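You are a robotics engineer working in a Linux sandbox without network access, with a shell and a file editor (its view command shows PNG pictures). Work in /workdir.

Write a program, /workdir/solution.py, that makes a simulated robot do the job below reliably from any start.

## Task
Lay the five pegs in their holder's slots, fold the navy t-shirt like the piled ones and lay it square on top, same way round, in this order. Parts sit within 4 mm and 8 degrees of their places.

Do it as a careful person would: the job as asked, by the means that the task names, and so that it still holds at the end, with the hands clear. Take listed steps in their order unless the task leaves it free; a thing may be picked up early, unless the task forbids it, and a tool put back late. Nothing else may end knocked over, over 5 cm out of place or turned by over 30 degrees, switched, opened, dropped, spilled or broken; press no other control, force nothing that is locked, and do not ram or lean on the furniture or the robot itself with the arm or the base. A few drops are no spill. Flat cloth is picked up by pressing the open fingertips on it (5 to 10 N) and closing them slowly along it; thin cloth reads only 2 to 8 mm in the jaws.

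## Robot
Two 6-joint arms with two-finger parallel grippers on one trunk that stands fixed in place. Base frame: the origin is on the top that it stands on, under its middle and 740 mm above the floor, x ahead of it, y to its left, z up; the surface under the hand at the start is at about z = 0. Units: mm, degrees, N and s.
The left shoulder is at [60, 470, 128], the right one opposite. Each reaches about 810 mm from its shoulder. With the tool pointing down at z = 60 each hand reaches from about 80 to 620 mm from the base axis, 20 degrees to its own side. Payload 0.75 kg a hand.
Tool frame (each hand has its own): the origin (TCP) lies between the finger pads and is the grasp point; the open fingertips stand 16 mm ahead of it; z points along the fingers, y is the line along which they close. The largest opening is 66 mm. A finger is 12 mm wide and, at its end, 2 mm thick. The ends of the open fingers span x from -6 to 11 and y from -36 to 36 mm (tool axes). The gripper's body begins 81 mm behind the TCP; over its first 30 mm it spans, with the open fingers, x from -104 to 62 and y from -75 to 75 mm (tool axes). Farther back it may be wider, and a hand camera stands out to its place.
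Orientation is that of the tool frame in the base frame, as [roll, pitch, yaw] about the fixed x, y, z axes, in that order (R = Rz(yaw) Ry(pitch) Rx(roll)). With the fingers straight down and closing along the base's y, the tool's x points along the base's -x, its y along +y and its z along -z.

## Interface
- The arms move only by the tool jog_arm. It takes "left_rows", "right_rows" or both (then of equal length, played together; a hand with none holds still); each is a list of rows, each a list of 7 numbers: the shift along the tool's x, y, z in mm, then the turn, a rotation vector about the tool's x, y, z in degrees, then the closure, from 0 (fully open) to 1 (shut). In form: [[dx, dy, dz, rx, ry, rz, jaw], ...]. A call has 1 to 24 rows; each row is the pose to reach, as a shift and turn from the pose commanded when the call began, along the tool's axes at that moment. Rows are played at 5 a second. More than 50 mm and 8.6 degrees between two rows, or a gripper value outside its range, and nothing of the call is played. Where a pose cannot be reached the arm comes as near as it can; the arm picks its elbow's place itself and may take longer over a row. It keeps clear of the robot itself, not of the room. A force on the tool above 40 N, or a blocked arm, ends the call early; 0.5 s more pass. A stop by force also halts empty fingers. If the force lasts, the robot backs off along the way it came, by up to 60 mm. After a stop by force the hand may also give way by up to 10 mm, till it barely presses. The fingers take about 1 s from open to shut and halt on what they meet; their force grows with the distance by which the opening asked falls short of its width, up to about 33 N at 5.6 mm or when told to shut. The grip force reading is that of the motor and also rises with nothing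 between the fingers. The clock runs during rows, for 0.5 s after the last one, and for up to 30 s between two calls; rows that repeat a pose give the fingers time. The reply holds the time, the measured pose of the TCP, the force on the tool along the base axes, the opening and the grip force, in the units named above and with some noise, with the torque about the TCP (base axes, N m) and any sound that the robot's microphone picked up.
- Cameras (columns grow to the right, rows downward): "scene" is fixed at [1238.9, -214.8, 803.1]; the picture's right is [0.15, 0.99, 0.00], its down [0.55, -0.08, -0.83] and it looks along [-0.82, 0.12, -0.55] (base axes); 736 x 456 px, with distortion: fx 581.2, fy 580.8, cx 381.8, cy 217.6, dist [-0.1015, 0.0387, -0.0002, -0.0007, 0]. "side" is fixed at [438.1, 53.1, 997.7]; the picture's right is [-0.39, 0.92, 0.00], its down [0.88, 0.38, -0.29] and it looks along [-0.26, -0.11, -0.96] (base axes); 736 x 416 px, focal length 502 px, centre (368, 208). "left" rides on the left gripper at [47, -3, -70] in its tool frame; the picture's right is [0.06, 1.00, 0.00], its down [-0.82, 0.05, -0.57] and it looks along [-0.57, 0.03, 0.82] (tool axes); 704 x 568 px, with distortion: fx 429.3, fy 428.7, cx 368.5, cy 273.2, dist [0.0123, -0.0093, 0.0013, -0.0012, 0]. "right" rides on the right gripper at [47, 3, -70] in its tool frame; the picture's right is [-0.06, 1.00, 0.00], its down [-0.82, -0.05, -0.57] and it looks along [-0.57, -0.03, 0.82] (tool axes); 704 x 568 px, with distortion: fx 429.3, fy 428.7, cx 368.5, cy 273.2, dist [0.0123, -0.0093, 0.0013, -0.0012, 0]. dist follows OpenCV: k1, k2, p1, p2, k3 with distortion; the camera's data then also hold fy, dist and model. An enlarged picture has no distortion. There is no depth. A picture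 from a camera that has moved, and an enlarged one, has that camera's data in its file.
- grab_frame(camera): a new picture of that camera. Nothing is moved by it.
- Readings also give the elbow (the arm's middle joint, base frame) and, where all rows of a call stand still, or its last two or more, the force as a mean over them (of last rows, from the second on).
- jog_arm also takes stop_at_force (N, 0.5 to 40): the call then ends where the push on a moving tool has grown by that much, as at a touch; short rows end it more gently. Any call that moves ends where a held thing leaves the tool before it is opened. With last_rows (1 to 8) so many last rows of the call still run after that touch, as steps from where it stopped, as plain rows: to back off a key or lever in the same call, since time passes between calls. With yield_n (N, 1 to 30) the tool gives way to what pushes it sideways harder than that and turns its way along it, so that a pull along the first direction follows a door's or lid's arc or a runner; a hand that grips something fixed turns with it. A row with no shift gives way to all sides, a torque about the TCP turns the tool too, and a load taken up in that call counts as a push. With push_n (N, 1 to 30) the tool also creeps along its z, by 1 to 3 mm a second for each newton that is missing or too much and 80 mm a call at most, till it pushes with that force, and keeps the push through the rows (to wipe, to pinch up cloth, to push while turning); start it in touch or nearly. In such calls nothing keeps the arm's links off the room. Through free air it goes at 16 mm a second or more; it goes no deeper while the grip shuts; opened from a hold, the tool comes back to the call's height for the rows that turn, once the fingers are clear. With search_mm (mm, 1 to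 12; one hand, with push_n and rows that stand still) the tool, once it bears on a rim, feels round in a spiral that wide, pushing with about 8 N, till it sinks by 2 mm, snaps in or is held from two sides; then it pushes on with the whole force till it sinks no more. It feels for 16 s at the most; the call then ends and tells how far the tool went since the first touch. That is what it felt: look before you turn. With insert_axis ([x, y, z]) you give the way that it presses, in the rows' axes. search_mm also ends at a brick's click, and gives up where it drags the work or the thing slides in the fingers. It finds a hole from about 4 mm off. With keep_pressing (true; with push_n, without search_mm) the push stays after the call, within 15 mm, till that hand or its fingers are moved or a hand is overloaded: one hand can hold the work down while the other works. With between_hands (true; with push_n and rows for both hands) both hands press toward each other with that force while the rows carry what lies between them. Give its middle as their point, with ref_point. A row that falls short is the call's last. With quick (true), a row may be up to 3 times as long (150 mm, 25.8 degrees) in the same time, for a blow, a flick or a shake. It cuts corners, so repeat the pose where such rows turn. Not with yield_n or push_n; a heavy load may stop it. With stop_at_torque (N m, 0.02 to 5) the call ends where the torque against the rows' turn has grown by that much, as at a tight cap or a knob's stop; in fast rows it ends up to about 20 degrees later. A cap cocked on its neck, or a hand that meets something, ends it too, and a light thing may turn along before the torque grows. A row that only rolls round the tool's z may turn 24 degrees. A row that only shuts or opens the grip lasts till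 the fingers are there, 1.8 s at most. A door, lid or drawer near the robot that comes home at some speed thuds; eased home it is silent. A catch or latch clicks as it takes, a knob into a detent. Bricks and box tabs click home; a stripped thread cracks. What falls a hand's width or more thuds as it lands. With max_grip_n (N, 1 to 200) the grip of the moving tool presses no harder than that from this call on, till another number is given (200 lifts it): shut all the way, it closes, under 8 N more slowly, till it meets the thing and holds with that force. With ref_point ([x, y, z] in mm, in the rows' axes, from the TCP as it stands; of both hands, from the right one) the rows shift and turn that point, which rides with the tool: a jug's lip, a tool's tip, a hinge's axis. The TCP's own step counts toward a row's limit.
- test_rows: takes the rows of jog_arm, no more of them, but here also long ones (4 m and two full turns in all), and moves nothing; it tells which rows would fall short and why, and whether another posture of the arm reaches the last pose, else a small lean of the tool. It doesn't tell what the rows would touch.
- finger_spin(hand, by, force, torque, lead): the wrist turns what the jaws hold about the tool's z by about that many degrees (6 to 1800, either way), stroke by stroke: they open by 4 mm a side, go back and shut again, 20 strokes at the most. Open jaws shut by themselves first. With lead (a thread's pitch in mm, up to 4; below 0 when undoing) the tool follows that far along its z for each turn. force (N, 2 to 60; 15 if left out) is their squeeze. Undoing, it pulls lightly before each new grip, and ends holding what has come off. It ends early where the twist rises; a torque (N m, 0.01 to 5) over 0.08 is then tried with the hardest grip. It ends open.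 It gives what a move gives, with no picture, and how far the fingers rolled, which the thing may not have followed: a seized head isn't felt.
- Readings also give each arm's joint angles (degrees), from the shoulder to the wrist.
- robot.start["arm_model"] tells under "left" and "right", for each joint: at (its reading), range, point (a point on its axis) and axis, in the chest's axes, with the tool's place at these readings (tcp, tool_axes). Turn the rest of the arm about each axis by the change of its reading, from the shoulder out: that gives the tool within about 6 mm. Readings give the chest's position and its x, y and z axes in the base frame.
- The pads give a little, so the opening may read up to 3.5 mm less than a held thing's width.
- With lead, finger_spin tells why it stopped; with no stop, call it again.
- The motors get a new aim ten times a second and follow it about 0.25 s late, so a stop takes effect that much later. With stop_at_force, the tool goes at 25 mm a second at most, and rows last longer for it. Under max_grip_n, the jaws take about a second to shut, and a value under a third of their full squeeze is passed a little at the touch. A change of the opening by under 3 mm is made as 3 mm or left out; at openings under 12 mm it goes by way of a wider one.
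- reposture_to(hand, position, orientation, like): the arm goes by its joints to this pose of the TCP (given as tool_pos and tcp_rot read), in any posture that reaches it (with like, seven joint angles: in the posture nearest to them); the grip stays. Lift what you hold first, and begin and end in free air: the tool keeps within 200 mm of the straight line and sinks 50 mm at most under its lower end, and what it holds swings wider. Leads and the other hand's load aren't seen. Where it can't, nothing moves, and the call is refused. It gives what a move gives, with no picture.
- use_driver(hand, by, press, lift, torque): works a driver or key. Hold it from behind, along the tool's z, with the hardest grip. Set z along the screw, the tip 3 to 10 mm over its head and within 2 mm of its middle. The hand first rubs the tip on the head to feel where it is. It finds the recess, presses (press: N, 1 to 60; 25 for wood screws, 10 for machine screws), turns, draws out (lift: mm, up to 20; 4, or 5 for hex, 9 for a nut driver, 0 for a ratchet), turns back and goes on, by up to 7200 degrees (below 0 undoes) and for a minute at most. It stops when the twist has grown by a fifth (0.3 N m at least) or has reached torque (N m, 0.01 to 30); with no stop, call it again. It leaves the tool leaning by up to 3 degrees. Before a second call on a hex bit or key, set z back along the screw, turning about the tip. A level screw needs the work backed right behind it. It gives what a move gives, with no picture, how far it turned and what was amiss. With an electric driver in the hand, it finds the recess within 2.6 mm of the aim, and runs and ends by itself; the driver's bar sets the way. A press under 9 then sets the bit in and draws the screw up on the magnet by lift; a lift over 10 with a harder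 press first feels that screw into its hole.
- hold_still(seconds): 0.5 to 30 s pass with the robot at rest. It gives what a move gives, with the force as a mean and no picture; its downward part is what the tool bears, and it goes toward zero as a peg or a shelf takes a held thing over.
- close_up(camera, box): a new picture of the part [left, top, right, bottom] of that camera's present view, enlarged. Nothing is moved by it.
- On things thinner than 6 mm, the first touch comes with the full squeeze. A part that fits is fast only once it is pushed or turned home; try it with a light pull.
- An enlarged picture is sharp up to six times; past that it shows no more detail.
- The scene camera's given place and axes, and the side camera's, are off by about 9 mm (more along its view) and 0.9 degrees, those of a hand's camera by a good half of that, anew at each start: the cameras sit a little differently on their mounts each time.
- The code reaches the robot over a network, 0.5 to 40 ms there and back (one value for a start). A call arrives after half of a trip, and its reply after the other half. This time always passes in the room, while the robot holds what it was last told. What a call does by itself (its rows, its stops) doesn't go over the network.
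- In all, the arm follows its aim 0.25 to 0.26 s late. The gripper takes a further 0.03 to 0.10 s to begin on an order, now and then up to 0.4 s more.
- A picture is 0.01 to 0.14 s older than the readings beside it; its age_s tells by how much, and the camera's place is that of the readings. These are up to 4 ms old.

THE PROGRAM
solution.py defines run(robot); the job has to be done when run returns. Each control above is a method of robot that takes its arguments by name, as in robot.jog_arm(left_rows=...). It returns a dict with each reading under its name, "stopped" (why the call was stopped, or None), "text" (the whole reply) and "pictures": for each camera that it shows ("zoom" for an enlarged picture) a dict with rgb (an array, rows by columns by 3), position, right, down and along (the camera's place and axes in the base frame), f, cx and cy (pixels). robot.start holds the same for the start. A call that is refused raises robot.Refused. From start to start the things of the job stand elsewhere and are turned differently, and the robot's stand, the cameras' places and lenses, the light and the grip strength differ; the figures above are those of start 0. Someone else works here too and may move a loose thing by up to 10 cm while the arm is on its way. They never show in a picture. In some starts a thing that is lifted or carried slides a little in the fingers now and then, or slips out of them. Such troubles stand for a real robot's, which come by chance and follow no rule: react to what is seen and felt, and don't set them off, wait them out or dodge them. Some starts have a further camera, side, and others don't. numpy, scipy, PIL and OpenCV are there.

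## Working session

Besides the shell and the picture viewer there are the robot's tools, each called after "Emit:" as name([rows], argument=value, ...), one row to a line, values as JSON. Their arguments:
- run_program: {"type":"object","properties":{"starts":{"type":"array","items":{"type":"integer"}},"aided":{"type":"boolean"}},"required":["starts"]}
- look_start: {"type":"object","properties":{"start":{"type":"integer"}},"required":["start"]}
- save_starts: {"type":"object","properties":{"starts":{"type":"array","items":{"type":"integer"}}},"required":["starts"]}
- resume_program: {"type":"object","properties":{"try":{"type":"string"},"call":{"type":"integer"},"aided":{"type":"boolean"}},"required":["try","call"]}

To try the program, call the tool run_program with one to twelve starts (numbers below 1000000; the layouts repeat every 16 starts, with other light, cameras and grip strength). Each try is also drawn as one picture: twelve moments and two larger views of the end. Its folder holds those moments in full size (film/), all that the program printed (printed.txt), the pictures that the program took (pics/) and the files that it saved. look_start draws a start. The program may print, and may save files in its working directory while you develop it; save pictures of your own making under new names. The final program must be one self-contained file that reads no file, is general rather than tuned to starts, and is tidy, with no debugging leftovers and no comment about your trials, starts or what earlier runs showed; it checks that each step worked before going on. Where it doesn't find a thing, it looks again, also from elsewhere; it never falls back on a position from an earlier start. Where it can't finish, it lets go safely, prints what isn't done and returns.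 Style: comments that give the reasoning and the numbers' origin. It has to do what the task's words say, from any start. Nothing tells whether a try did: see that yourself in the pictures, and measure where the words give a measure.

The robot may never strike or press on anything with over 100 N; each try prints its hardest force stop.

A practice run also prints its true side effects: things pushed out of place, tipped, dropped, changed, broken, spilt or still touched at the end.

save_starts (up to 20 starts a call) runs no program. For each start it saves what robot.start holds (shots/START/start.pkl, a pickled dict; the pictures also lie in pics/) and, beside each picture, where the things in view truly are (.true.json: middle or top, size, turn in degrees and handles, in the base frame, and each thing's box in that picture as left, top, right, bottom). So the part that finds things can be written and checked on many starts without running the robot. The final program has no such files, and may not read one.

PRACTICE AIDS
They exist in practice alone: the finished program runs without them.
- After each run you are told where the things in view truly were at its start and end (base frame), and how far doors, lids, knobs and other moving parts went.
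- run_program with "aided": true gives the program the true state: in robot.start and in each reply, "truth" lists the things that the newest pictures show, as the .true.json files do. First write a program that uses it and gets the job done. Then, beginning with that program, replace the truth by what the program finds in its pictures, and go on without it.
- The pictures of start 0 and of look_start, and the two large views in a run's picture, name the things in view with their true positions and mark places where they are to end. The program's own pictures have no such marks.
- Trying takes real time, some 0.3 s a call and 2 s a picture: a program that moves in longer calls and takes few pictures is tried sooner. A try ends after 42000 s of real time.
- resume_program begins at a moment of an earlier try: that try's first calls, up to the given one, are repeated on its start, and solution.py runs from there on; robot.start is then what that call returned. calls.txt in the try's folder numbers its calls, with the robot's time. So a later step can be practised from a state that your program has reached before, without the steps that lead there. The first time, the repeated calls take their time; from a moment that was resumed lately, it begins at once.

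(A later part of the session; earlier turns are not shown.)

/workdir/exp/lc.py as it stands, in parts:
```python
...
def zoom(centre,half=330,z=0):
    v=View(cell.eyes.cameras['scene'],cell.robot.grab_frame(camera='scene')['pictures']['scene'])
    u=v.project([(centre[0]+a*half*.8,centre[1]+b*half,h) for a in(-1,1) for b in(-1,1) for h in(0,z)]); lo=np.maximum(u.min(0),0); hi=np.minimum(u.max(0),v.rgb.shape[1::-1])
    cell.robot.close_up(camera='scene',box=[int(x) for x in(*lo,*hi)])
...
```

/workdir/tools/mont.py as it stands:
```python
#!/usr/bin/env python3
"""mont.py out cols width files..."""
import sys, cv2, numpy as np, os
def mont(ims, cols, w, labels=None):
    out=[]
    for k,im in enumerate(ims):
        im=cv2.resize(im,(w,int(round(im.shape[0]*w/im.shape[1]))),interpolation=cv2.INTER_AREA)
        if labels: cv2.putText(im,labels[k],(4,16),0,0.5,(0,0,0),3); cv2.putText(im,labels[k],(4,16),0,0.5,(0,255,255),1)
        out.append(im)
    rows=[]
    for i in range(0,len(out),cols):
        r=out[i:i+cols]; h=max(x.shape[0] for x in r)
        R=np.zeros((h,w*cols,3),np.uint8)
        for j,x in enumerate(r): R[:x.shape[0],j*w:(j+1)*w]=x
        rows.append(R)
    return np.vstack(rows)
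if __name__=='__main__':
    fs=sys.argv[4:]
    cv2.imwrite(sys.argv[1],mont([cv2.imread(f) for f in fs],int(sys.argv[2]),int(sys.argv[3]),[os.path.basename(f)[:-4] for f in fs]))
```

View /workdir/v/m.png

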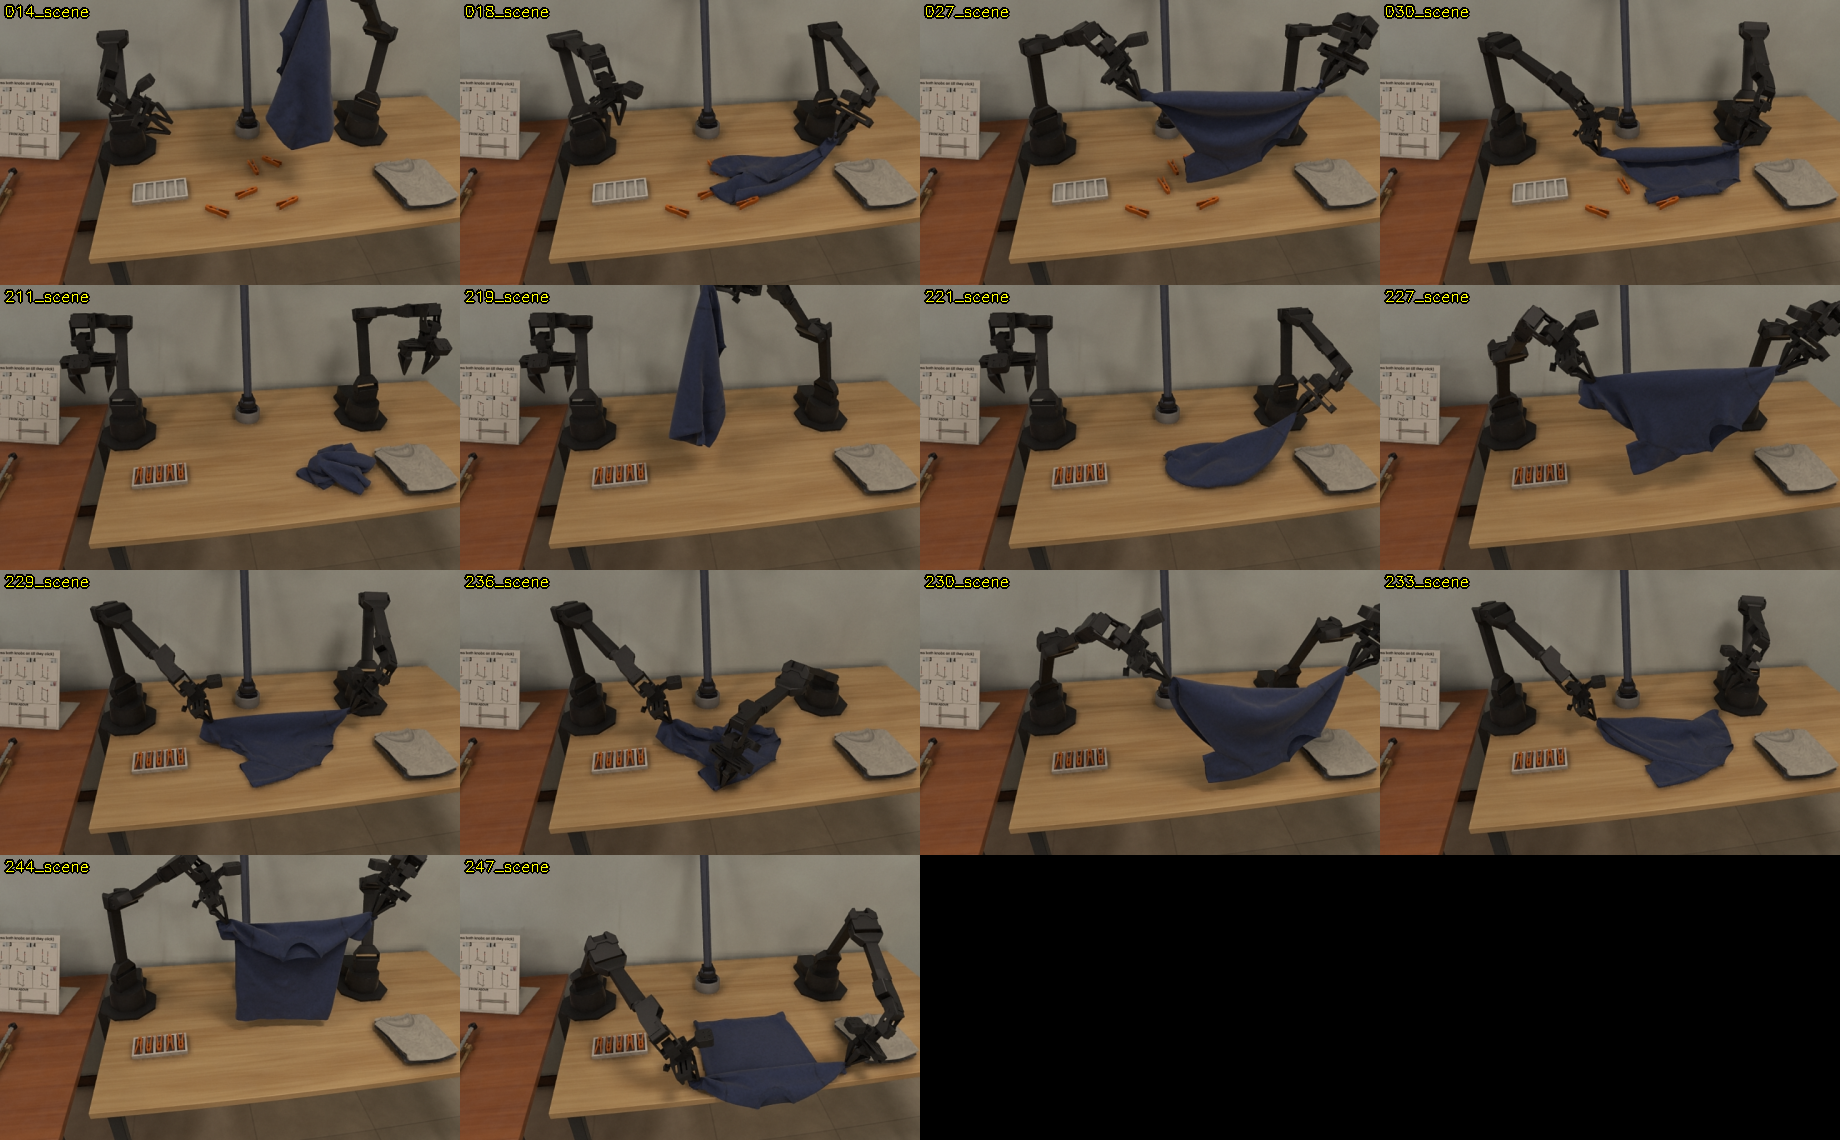

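```bash
cd /workdir && for r in 029 032 034; do echo "=== $r"; d=$(ls -d runs/${r}_*); sed -n '/^def job_load\|^class Fake/,$p' $d/solution.py | tail -n +1 | awk '/^def run\(robot\)/{p=1} p' | tail -60; done; echo; cat exp/lc.py
```

```text
=== 029
def run(robot):
    try: main(robot)
    except SystemExit as e: print('ABORT',e)
def save(name): dev_save(cell,name)
def unit(v): v=np.asarray(v,float)[:2]; return v/norm(v)
def edge_at(view,p,d,z=4,reach=60):
    t=np.arange(-reach,reach,.5); pts=at_height(np.array(p[:2])+t[:,None]*np.array(d),z)
    m=view.sample(view.navy,pts[:,None])[:,0]>.5
    k=np.flatnonzero(m[:-1]&~m[1:]); k=k[np.argmin(np.abs(t[k]))]; return pts[k,:2]
def hover(arm,p,yaw,h=80,opening=66):
    mv({arm:[cell.rise_step(arm,h),step(at_height(p,h),yaw,pinch_lean(arm,p,yaw),opening),step(rows=1)]},stride=46); return cell.eyes.look(arm.name)
GRID=np.stack(np.meshgrid(np.arange(20,620,2.),np.arange(-400,700,2.),indexing='ij'),-1)
def navy_points(view,z=4,near=None):
    m=(view.sample(view.navy,at_height(GRID,z))>.5).astype('u1'); m=cv2.morphologyEx(m,cv2.MORPH_OPEN,disc(2))
    n,lab,st,_=cv2.connectedComponentsWithStats(m); return GRID[lab==1+np.argmax(st[1:,4])]
def extreme(pts,d):
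    s=pts@d; return pts[s>s.max()-4].mean(0)
def local_mask(view,c,z=4,r=90):
    g=np.stack(np.meshgrid(*[np.arange(-r,r+1.)]*2,indexing='ij'),-1)+np.array(c[:2]); p=at_height(g,z)
    m=view.sample(view.navy,p)>.5; known=view.sample(~view.camera.fingers,p)>.99
    return g,m,known
def grip_near(view,target,yaw,opening=46,margin=6,spread=0):
    """nearest grip to target with both fingertips on the cloth"""
    g,m,known=local_mask(view,target); depth=cv2.distanceTransform((m|~known).astype('u1'),cv2.DIST_L2,5); best=(1e9,)
    for dy in range(-spread,spread+1,5):
        ok=m.copy()
        for s in(-1,1):
            for a in(-5,5):
                o=s*(opening/2+1)*toward(yaw+dy+90)+a*toward(yaw+dy)
                ok&=cv2.warpAffine(depth,np.float32([[1,0,-o[1]],[0,1,-o[0]]]),depth.shape)>margin
        cost=np.where(ok,np.linalg.norm(g-target[:2],axis=-1)+.05*abs(dy),1e9); k=np.unravel_index(cost.argmin(),cost.shape)
        if cost[k]<best[0]: best=(cost[k],g[k],yaw+dy)
    log('GRIP',best); return best[1],best[2]
def corner(arm,H,d,yaw=None,spread=20,**kw):
    """hover over the rough corner H (pointing along d), find it again, plan a grip"""
    H=np.array(H[:2],float); yaw=heading(-d) if yaw is None else yaw
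    v=hover(arm,H-20*d,yaw); g,m,known=local_mask(v,H); P=g[m&(np.linalg.norm(g-H,axis=-1)<50)]; H=extreme(P,d); log('CORNER',H)
    return grip_near(v,H,yaw,spread=spread,**kw)
def sync(calls,**openings):
    DEV['calls']=calls
    for a in hands.both:
        a.command=a.forward(a.joints); a.aim=dict(step_to(a.pose),opening=np.float64(0. if a.width<8 else a.width))
        a.aim['yaw']=a.bearing(a.tip)+wrap(a.aim['yaw']-a.bearing(a.tip))
def fold(arm,edge,way,q,yaw,bite,out,height,**kw):
    op=bite+out; p=np.array(edge[:2],float)+(0,way*(bite-out)/2)-(6*toward(yaw))
    pinch({arm:(p,yaw)},high=60,opening=op,least=.8,**kw); a=arm.tip[:2]; q=np.array(q,float)
    mv({arm:arc(a,q,height,14)},stride=28); log('FOLD',a,q,arm.tip,arm.width)
    mv({arm:[step(opening=30,rows=2),step(at_height(q+(0,way*(bite+10)),14),rows=3),step(at_height(q+(0,way*(bite+10)),70))]})
def main(robot):
    boot(robot,'026_start0/s2')
    fold(R,(400,-158),1,(398,95),0,32,8,95)
    mv({R:[step((250,-250,150),120)]},stride=48)
    fold(L,(395,332),-1,(395,70),0,32,8,95)
    mv({L:[step((250,400,150),-120)]},stride=48); snap('scene','side'); save('s0')
    C,_=shirt()
    fold(R,C[1]+(8,0,0),1,(100,52),180,26,10,65)
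    mv({R:[step((300,-250,150),60)]},stride=48)
    fold(L,C[0]+(8,0,0),-1,(95,116),-180,26,10,65)
    mv({L:[step((250,400,150),-60)]},stride=48); snap('scene','side'); save('s1')
=== 032
    g=np.stack(np.meshgrid(*[np.arange(-r,r+1.)]*2,indexing='ij'),-1)+np.array(c[:2]); p=at_height(g,z)
    m=view.sample(view.navy,p)>.5; known=view.sample(~view.camera.fingers,p)>.99
    return g,m,known
def grip_near(view,target,yaw,opening=46,margin=6,spread=0):
    """nearest grip to target with both fingertips on the cloth"""
    g,m,known=local_mask(view,target); depth=cv2.distanceTransform((m|~known).astype('u1'),cv2.DIST_L2,5); best=(1e9,)
    for dy in range(-spread,spread+1,5):
        ok=m.copy()
        for s in(-1,1):
            for a in(-5,5):
                o=s*(opening/2+1)*toward(yaw+dy+90)+a*toward(yaw+dy)
                ok&=cv2.warpAffine(depth,np.float32([[1,0,-o[1]],[0,1,-o[0]]]),depth.shape)>margin
        cost=np.where(ok,np.linalg.norm(g-target[:2],axis=-1)+.05*abs(dy),1e9); k=np.unravel_index(cost.argmin(),cost.shape)
        if cost[k]<best[0]: best=(cost[k],g[k],yaw+dy)
    log('GRIP',best); return best[1],best[2]
def corner(arm,H,d,yaw=None,spread=20,**kw):
    """hover over the rough corner H (pointing along d), find it again, plan a grip"""
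    H=np.array(H[:2],float); yaw=heading(-d) if yaw is None else yaw
    v=hover(arm,H-20*d,yaw); g,m,known=local_mask(v,H); P=g[m&(np.linalg.norm(g-H,axis=-1)<50)]; H=extreme(P,d); log('CORNER',H)
    return grip_near(v,H,yaw,spread=spread,**kw)
def sync(calls,**openings):
    DEV['calls']=calls
    for a in hands.both:
        a.command=a.forward(a.joints); a.aim=dict(step_to(a.pose),opening=np.float64(0. if a.width<8 else a.width))
        a.aim['yaw']=a.bearing(a.tip)+wrap(a.aim['yaw']-a.bearing(a.tip))
def scoop(arm,edge,inward,tilt=40,opening=50,deep=26,yaw=None):
    """lower finger slides under the edge; returns"""
    d=np.array(inward,float); s,c=np.sin(np.radians(tilt)),np.cos(np.radians(tilt)); e=np.array(edge[:2],float)
    yaw=heading(d)+90 if yaw is None else yaw
    def at(along,z,w): return at_height(e+d*(along+c*w/2),z+s*w/2)
    mv({arm:[cell.rise_step(arm,110),step(at(-18,70,opening),yaw,tilt*d,opening),step(at(-18,10,opening))]},stride=46)
    mv({arm:[step(at(-14,-1,opening),rows=2)]}); log('SCOOP down',arm.miss(),arm.force)
    mv({arm:[step(at(deep,-1,opening),rows=4)]}); cell.eyes.look(arm.name)
    mv({arm:[step(at(deep,1,16),opening=16,rows=3),step(at(deep,4,0),opening=0,rows=2)]}); log('SCOOP',arm.width,arm.tip,arm.force)
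def scoop2(arm,edge,d,tilt=40,opening=50,deep=30,yaw=None,z=1):
    d=np.array(d,float); s,c=np.sin(np.radians(tilt)),np.cos(np.radians(tilt)); e=np.array(edge[:2],float)
    def at(along,z,w): return at_height(e+d*(along+c*w/2),z+s*w/2)
    mv({arm:[cell.rise_step(arm,110),step(at(-18,70,opening),yaw,tilt*d,opening),step(at(-18,10,opening))]},stride=46)
    mv({arm:[step(at(-14,z,opening),rows=2)]}); log('SCOOP down',arm.miss(),arm.force)
    mv({arm:[step(at(deep,z,opening),rows=4)]}); log('SCOOP in',arm.miss(),arm.force); cell.eyes.look(arm.name)
    mv({arm:[step(at(deep,z+2,16),opening=16,rows=3),step(at(deep,z+5,0),opening=0,rows=2)]}); log('SCOOP',arm.width,arm.tip,arm.force)
def main(robot):
    boot(robot,'029_start0/s1')
    pinch({L:((108,169),-90),R:((110,-10),90)},opening=44,high=80,want=32)
    yl,yr=L.tip[1],R.tip[1]
    mv({a:arc(a.tip,(485,y),150,26,8) for a,y in((L,yl-8),(R,yr-22))},stride=35); log('W',L.width,R.width)
    mv({a:[step(opening=30,rows=2),step(a.aim['tip']+(35,0,4),rows=3),step(a.aim['tip']+(35,0,80))] for a in(L,R)})
    mv({R:[cell.rest_step(R)],L:[step((300,350,200))]},stride=48)
    snap('scene','side'); save('s1')
    v=cell.eyes.look('scene'); d=toward(-41); e=extreme(navy_points(v,z=12),-d); log('CORNER',e)
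    scoop2(L,e,d,yaw=-131); cell.eyes.look('left'); save('s2')
    g=L.tip[:2]
    mv({L:[step(at_height(g+d*40,120),lean=(0,0)),step(at_height(g+d*110,260)),step(at_height(g+d*130,350)),step((330,250,385),-90),step((298,393,385),-45),step(rows=3)]},stride=35)
    snap('scene','side'); log('W',L.width); save('s3')
    u=toward(45); p=np.array((298,393.))
    mv({L:[step(at_height(p+10*u,346)),step(at_height(p+60*u,315)),step(at_height(p+200*u,176))]},stride=25); snap('scene')
    mv({L:[step(at_height(p+270*u,95),lean=-30*u),step(at_height(p+295*u,60),lean=-40*u)]},stride=25)
    snap('scene'); mv({L:[step(L.aim['tip']+(*(-8*u),8),opening=26,rows=2),step(L.aim['tip']+(*(40*u),20)),step(L.aim['tip']+(*(40*u),100))]})
    mv({L:[step((250,300,300),0,(0,0))]},stride=48); snap('scene'); zoom((412,508),200,80)
    cell.view_from(L,vantage(L,(412,508),300)); save('s4'); log([ (t['name'],t.get('centre')) for t in DEV['truth'] if 'peg' not in t['name']])
=== 034
    """hover over the rough corner H (pointing along d), find it again, plan a grip"""
    H=np.array(H[:2],float); yaw=heading(-d) if yaw is None else yaw
    v=hover(arm,H-20*d,yaw); g,m,known=local_mask(v,H); P=g[m&(np.linalg.norm(g-H,axis=-1)<50)]; H=extreme(P,d); log('CORNER',H)
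    return grip_near(v,H,yaw,spread=spread,**kw)
def sync(calls,**openings):
    DEV['calls']=calls
    for a in hands.both:
        a.command=a.forward(a.joints); a.aim=dict(step_to(a.pose),opening=np.float64(0. if a.width<8 else a.width))
        a.aim['yaw']=a.bearing(a.tip)+wrap(a.aim['yaw']-a.bearing(a.tip))
def scoop(arm,edge,inward,tilt=40,opening=50,deep=26,yaw=None):
    """lower finger slides under the edge; returns"""
    d=np.array(inward,float); s,c=np.sin(np.radians(tilt)),np.cos(np.radians(tilt)); e=np.array(edge[:2],float)
    yaw=heading(d)+90 if yaw is None else yaw
    def at(along,z,w): return at_height(e+d*(along+c*w/2),z+s*w/2)
    mv({arm:[cell.rise_step(arm,110),step(at(-18,70,opening),yaw,tilt*d,opening),step(at(-18,10,opening))]},stride=46)
    mv({arm:[step(at(-14,-1,opening),rows=2)]}); log('SCOOP down',arm.miss(),arm.force)
    mv({arm:[step(at(deep,-1,opening),rows=4)]}); cell.eyes.look(arm.name)
    mv({arm:[step(at(deep,1,16),opening=16,rows=3),step(at(deep,4,0),opening=0,rows=2)]}); log('SCOOP',arm.width,arm.tip,arm.force)
def piled():
    P=sorted([t for t in DEV['truth'] if t['name']=='piled t-shirt'],key=lambda t:t['centre'][2]); log('PILE',[(t['centre'],t['yaw']) for t in P])
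    return [flat(t['centre'],t['yaw']-90) for t in P]
def stroke(arm,now,goal,half=(122,107),c=130,lean=25,z=9):
    rel=inverse(now)@goal; th=yaw_of(rel); v=toward(heading(rel[:2,3])-th/2); L_=norm(rel[:2,3])
    k=int(np.round(heading(v)/90))%4; n=toward(90*k); t=toward(90*k+90); d=half[k%2]; w=half[1-k%2]
    cr=lambda a,b:a[0]*b[1]-a[1]*b[0]
    s=(c*c*np.radians(th)/L_+d*cr(n,v))/cr(t,v); log('STROKE side',k,'alpha',wrap(heading(v)-90*k),'s',s,'len',L_,'turn',th); s=np.clip(s,-(w-42),w-42)
    p=-(d+4)*n+s*t
    def at(f,back=0,h=z):
        mid=flat(f*L_*toward(heading(v)+f*th/2),f*th); P=now@mid; yaw=yaw_of(P)+90*k
        return step(at_height(carry(P,at_height(p-back*v,0)),h),yaw,lean*toward(yaw),66)
    mv({arm:[cell.rise_step(arm,150),at(0,35,150),at(0,35,z+6)]},stride=46)
    mv({arm:[at(0,30)]+[at(f) for f in np.linspace(0,1,5)]},stride=22); log('PUSHED',arm.miss(),arm.force); cell.eyes.look(arm.name)
    mv({arm:[at(1,25,z+10),at(1,25,150)]},stride=40)
def stroke(arm,now,k,length,turn,half=(122,107),c=140,lean=25,z=11):
    F=now@flat((0,0),90*k); d=half[k%2]; w=half[1-k%2]; s=np.clip(-c*c*np.radians(turn)/length,42-w,w-42); log('STROKE',k,length,turn,s)
    def at(f,back=0,h=z):
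        P=F@flat(f*length*np.sinc(f*turn/360)*toward(f*turn/2),f*turn); yaw=yaw_of(P)
        return step(at_height(carry(P,(-d-4-back,s,0)),h),yaw,lean*toward(yaw),66)
    mv({arm:[cell.rise_step(arm,150),at(0,35,150),at(0,35,z+8)]},stride=46)
    mv({arm:[at(0,25)]+[at(f) for f in np.linspace(0,1,5)]},stride=22); log('PUSHED',arm.miss(),arm.force)
    mv({arm:[at(1,25,z+10),at(1,25,150)]},stride=40)
def main(robot):
    boot(robot,'032_start0/s1')
    cell.view_from(L,vantage(L,(412,508),300)); home,top=piled()
    stroke(L,home,2,100,0,lean=10); cell.view_from(L,vantage(L,(320,508),300)); low,top=piled()
    stroke(L,low,3,178,-14)
    cell.view_from(L,vantage(L,(290,320),300)); snap('scene'); low,top=piled(); save('s2')
    v=cell.eyes.look('scene'); P=navy_points(v,z=12); a=extreme(P,toward(135)); b=extreme(P,toward(-135)); log('CORNERS',a,b)
    pinch({L:(a+(10,0),-90),R:(b+(10,-10),90)},opening=52,high=90,want=20,z=3); save('s3')
    gl,gr=L.tip,R.tip; D=gl[1]-gr[1]+6
    psi=yaw_of(top)
    def both(u,z,**k): return {L:step(at_height(carry(top,(u,D/2,0)),z),psi-90,**k),R:step(at_height(carry(top,(u,-D/2,0)),z),psi+90,**k)}
    def play(legs,**k): mv({a:[l[a] for l in legs] for a in(L,R)},**k)
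    up=lambda dx,z:{L:step((gl[0]+dx,gl[1]+3,z)),R:step((gr[0]+dx,gr[1]-3,z))}
    play([up(25,90),up(90,200),up(110,270),up(60,300),both(-115,295),{L:step(rows=2),R:step(rows=2)}],stride=35); snap('scene','side'); log('W',L.width,R.width); save('s4')
    play([both(-112,255),both(-70,228),both(40,125),both(88,75),both(104,56)],stride=28); snap('scene'); log('END',L.miss(),R.miss(),R.aim['lean'])
    play([both(104,56,opening=30,rows=2),both(130,60,rows=3),both(120,140)])
    cell.rest(R); cell.view_from(L,vantage(L,top[:2,3],300)); snap('scene','side'); zoom(top[:2,3],200,80); low,top=piled(); save('s5')
    stroke(L,low,0,100,0,lean=20); cell.view_from(L,vantage(L,top[:2,3]+(100,0),300)); low,top=piled()
    stroke(L,low,1,205,14,lean=32); cell.view_from(L,vantage(L,(412,508),300)); piled(); snap('scene'); save('s6')


# ---- cloth experiment helpers
class Fake:
    def __init__(s,robot):
        s._r=robot; st=dict(robot.start)
        if len(st.get('pictures') or {})<3: st['pictures']=pickle.load(open('/workdir/shots/0/start.pkl','rb'))['pictures']
        s.start=st
    def __getattr__(s,k): return getattr(s._r,k)
def boot(robot,state):
    global cell,hands,L,R
    cell=Cell(Fake(robot)); dev_start(cell); more=dev_load(cell,f'/workdir/runs/{state}.pkl'); hands=cell.hands; L,R=hands.both
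    return more
def shirt():
    t=DEV['navy t-shirt']; return np.array(t['own_corners']),np.array(t['neck'])
def snap(*names):
    out=[]
    for n in names:
        try: out.append(cell.robot.grab_frame(camera=n))
        except cell.robot.Refused: pass
    t=DEV.get('navy t-shirt')
    if t: log('  SHIRT',np.array(t['own_corners']).astype(int).tolist(),t['neck'],t['lies_open'],t['top_z'])
def zoom(centre,half=330,z=0):
    v=View(cell.eyes.cameras['scene'],cell.robot.grab_frame(camera='scene')['pictures']['scene'])
    u=v.project([(centre[0]+a*half*.8,centre[1]+b*half,h) for a in(-1,1) for b in(-1,1) for h in(0,z)]); lo=np.maximum(u.min(0),0); hi=np.minimum(u.max(0),v.rgb.shape[1::-1])
    cell.robot.close_up(camera='scene',box=[int(x) for x in(*lo,*hi)])
def mv(paths,**kw):
    if not hands.move(paths,**kw):
        log('   retry last leg'); hands.move({a:[{k:v for p in P for k,v in p.items() if k!='rows'}] for a,P in paths.items()},**kw)
def pinch_lean(arm,tip,yaw,want=25):
    for a in sorted(range(-38,49,2),key=lambda a:abs(abs(a)-want)+(6 if a<0 else 0)):
        if all(arm.reaches(tool_pose(at_height(tip,z),yaw,a*toward(yaw))) for z in(-8,40)): return a*toward(yaw)
    raise SystemExit(f'unreachable {arm.name} {tip} {yaw}')
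def pinch(grips,opening=46,press=7,z=0,high=100,must=True,want=25,least=2):
    """grips: {arm:(place,yaw)}"""
    for k in range(3):
        mv({a:[cell.rise_step(a,high),step(at_height(p,high),yaw,pinch_lean(a,p,yaw,want),opening),step(at_height(p,z+16))] for a,(p,yaw) in grips.items()},stride=46)
        mv({a:[step(at_height(p,z+7))] for a,(p,yaw) in grips.items()})
        t=hands.clock
        hands.move({a:[step(rows=2),step(opening=16,rows=int(np.ceil((opening-16)/10.5))),step(opening=0)] for a in grips},push_n=press)
        for a in grips: a.command=a.forward(a.joints); a.aim=dict(a.aim,tip=a.tip)
        if any(a.aim['opening']>1 for a in grips): mv({a:[step(opening=0,rows=2)] for a in grips})
        log('PINCH',k,round(hands.clock-t,1),[(a.name,a.width,a.tip,a.tip[:2]-grips[a][0][:2],round(float(a.aim['lean']@toward(a.aim['yaw'])))) for a in grips])
        grips={a:(np.array(p[:2])+5*toward(yaw),yaw) for a,(p,yaw) in grips.items() if a.width<least}
        if not grips or not must: return
        mv({a:[step(a.aim['tip']+(0,0,6),opening=opening,rows=3)] for a in grips}); high=z+30; opening+=6
    snap('side'); raise SystemExit('pinch missed')
def holding(*arms):
    if any(a.width<.6 for a in arms): snap('side'); raise SystemExit('lost')
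def arc(a,b,height,z_end=22,n=6):
    a,b=np.array(a[:2],float),np.array(b[:2],float); out=[]
    for k in range(1,n+1):
        t=np.pi*k/n; out.append(step(at_height(a+(b-a)*(1-np.cos(t))/2,max(height*np.sin(t),z_end))))
    return out
def release(*arms,opening=30,up=90):
    mv({a:[step(opening=opening,rows=3),step(a.aim['tip']+(0,0,up))] for a in arms})
def run(robot):
    try: main(robot)
    except SystemExit as e: print('ABORT',e)
def save(name): dev_save(cell,name)
def unit(v): v=np.asarray(v,float)[:2]; return v/norm(v)
def edge_at(view,p,d,z=4,reach=60):
    t=np.arange(-reach,reach,.5); pts=at_height(np.array(p[:2])+t[:,None]*np.array(d),z)
    m=view.sample(view.navy,pts[:,None])[:,0]>.5
    k=np.flatnonzero(m[:-1]&~m[1:]); k=k[np.argmin(np.abs(t[k]))]; return pts[k,:2]
def hover(arm,p,yaw,h=80,opening=66):
    mv({arm:[cell.rise_step(arm,h),step(at_height(p,h),yaw,pinch_lean(arm,p,yaw),opening),step(rows=1)]},stride=46); return cell.eyes.look(arm.name)
GRID=np.stack(np.meshgrid(np.arange(20,620,2.),np.arange(-400,700,2.),indexing='ij'),-1)
def navy_points(view,z=4,near=None):
    m=(view.sample(view.navy,at_height(GRID,z))>.5).astype('u1'); m=cv2.morphologyEx(m,cv2.MORPH_OPEN,disc(2))
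    n,lab,st,_=cv2.connectedComponentsWithStats(m); return GRID[lab==1+np.argmax(st[1:,4])]
def extreme(pts,d):
    s=pts@d; return pts[s>s.max()-4].mean(0)
def local_mask(view,c,z=4,r=90):
    g=np.stack(np.meshgrid(*[np.arange(-r,r+1.)]*2,indexing='ij'),-1)+np.array(c[:2]); p=at_height(g,z)
    m=view.sample(view.navy,p)>.5; known=view.sample(~view.camera.fingers,p)>.99
    return g,m,known
def grip_near(view,target,yaw,opening=46,margin=6,spread=0):
    """nearest grip to target with both fingertips on the cloth"""
    g,m,known=local_mask(view,target); depth=cv2.distanceTransform((m|~known).astype('u1'),cv2.DIST_L2,5); best=(1e9,)
    for dy in range(-spread,spread+1,5):
        ok=m.copy()
        for s in(-1,1):
            for a in(-5,5):
                o=s*(opening/2+1)*toward(yaw+dy+90)+a*toward(yaw+dy)
                ok&=cv2.warpAffine(depth,np.float32([[1,0,-o[1]],[0,1,-o[0]]]),depth.shape)>margin
        cost=np.where(ok,np.linalg.norm(g-target[:2],axis=-1)+.05*abs(dy),1e9); k=np.unravel_index(cost.argmin(),cost.shape)
        if cost[k]<best[0]: best=(cost[k],g[k],yaw+dy)
    log('GRIP',best); return best[1],best[2]
def corner(arm,H,d,yaw=None,spread=20,**kw):
    """hover over the rough corner H (pointing along d), find it again, plan a grip"""
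    H=np.array(H[:2],float); yaw=heading(-d) if yaw is None else yaw
    v=hover(arm,H-20*d,yaw); g,m,known=local_mask(v,H); P=g[m&(np.linalg.norm(g-H,axis=-1)<50)]; H=extreme(P,d); log('CORNER',H)
    return grip_near(v,H,yaw,spread=spread,**kw)
def sync(calls,**openings):
    DEV['calls']=calls
    for a in hands.both:
        a.command=a.forward(a.joints); a.aim=dict(step_to(a.pose),opening=np.float64(0. if a.width<8 else a.width))
        a.aim['yaw']=a.bearing(a.tip)+wrap(a.aim['yaw']-a.bearing(a.tip))
def scoop(arm,edge,inward,tilt=40,opening=50,deep=26,yaw=None):
    """lower finger slides under the edge; returns"""
    d=np.array(inward,float); s,c=np.sin(np.radians(tilt)),np.cos(np.radians(tilt)); e=np.array(edge[:2],float)
    yaw=heading(d)+90 if yaw is None else yaw
    def at(along,z,w): return at_height(e+d*(along+c*w/2),z+s*w/2)
    mv({arm:[cell.rise_step(arm,110),step(at(-18,70,opening),yaw,tilt*d,opening),step(at(-18,10,opening))]},stride=46)
    mv({arm:[step(at(-14,-1,opening),rows=2)]}); log('SCOOP down',arm.miss(),arm.force)
    mv({arm:[step(at(deep,-1,opening),rows=4)]}); cell.eyes.look(arm.name)
    mv({arm:[step(at(deep,1,16),opening=16,rows=3),step(at(deep,4,0),opening=0,rows=2)]}); log('SCOOP',arm.width,arm.tip,arm.force)
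def piled():
    P=sorted([t for t in DEV['truth'] if t['name']=='piled t-shirt'],key=lambda t:t['centre'][2]); log('PILE',[(t['centre'],t['yaw']) for t in P])
    return [flat(t['centre'],t['yaw']-90) for t in P]
def stroke(arm,now,goal,half=(122,107),c=130,lean=25,z=9):
    rel=inverse(now)@goal; th=yaw_of(rel); v=toward(heading(rel[:2,3])-th/2); L_=norm(rel[:2,3])
    k=int(np.round(heading(v)/90))%4; n=toward(90*k); t=toward(90*k+90); d=half[k%2]; w=half[1-k%2]
    cr=lambda a,b:a[0]*b[1]-a[1]*b[0]
    s=(c*c*np.radians(th)/L_+d*cr(n,v))/cr(t,v); log('STROKE side',k,'alpha',wrap(heading(v)-90*k),'s',s,'len',L_,'turn',th); s=np.clip(s,-(w-42),w-42)
    p=-(d+4)*n+s*t
    def at(f,back=0,h=z):
        mid=flat(f*L_*toward(heading(v)+f*th/2),f*th); P=now@mid; yaw=yaw_of(P)+90*k
        return step(at_height(carry(P,at_height(p-back*v,0)),h),yaw,lean*toward(yaw),66)
    mv({arm:[cell.rise_step(arm,150),at(0,35,150),at(0,35,z+6)]},stride=46)
    mv({arm:[at(0,30)]+[at(f) for f in np.linspace(0,1,5)]},stride=22); log('PUSHED',arm.miss(),arm.force); cell.eyes.look(arm.name)
    mv({arm:[at(1,25,z+10),at(1,25,150)]},stride=40)
def stroke(arm,now,k,length,turn,half=(122,107),c=140,lean=25,z=11):
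    F=now@flat((0,0),90*k); d=half[k%2]; w=half[1-k%2]; s=np.clip(-c*c*np.radians(turn)/length,42-w,w-42); log('STROKE',k,length,turn,s)
    def at(f,back=0,h=z):
        P=F@flat(f*length*np.sinc(f*turn/360)*toward(f*turn/2),f*turn); yaw=yaw_of(P)
        return step(at_height(carry(P,(-d-4-back,s,0)),h),yaw,lean*toward(yaw),66)
    mv({arm:[cell.rise_step(arm,150),at(0,35,150),at(0,35,z+8)]},stride=46)
    mv({arm:[at(0,25)]+[at(f) for f in np.linspace(0,1,5)]},stride=22); log('PUSHED',arm.miss(),arm.force)
    mv({arm:[at(1,25,z+10),at(1,25,150)]},stride=40)
```

```bash
cd /workdir && ls runs/029_start0/pics/*.png runs/032_start0/pics/*.png runs/034_start0/pics/*.png | sed 's/runs.//; s/_start0.pics//' | tr '\n' ' '; python3 - <<'E'
import sys,glob,cv2
sys.path.insert(0,'tools')
from mont import mont
fs=sorted(glob.glob('runs/029_start0/pics/*side.png'))+sorted(glob.glob('runs/032_start0/pics/*side.png'))[:1]+sorted(glob.glob('runs/034_start0/pics/*zoom.png'))+sorted(glob.glob('runs/034_start0/pics/*left.png'))[-3:]+sorted(glob.glob('runs/034_start0/pics/*scene.png'))[2:4]
cv2.imwrite('v/m.png',mont([cv2.imread(f) for f in fs],3,620,[f[5:8]+f[-14:] for f in fs]))
E
```

```text
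029/266_side.png 029/280_scene.png 029/281_side.png 029/299_scene.png 029/300_side.png 032/303_side.png 032/310_scene.png 032/311_side.png 032/312_scene.png 032/317_left.png 032/319_left.png 032/322_scene.png 032/323_side.png 032/325_scene.png 032/327_scene.png 032/330_scene.png 032/331_scene.png 032/332_zoom.png 032/334_left.png 034/313_side.png 034/315_left.png 034/322_left.png 034/328_left.png 034/329_scene.png 034/330_scene.png 034/336_scene.png 034/337_side.png 034/339_scene.png 034/343_left.png 034/344_scene.png 034/345_side.png 034/346_scene.png 034/347_zoom.png 034/352_left.png 034/357_left.png 034/358_scene.png 
```

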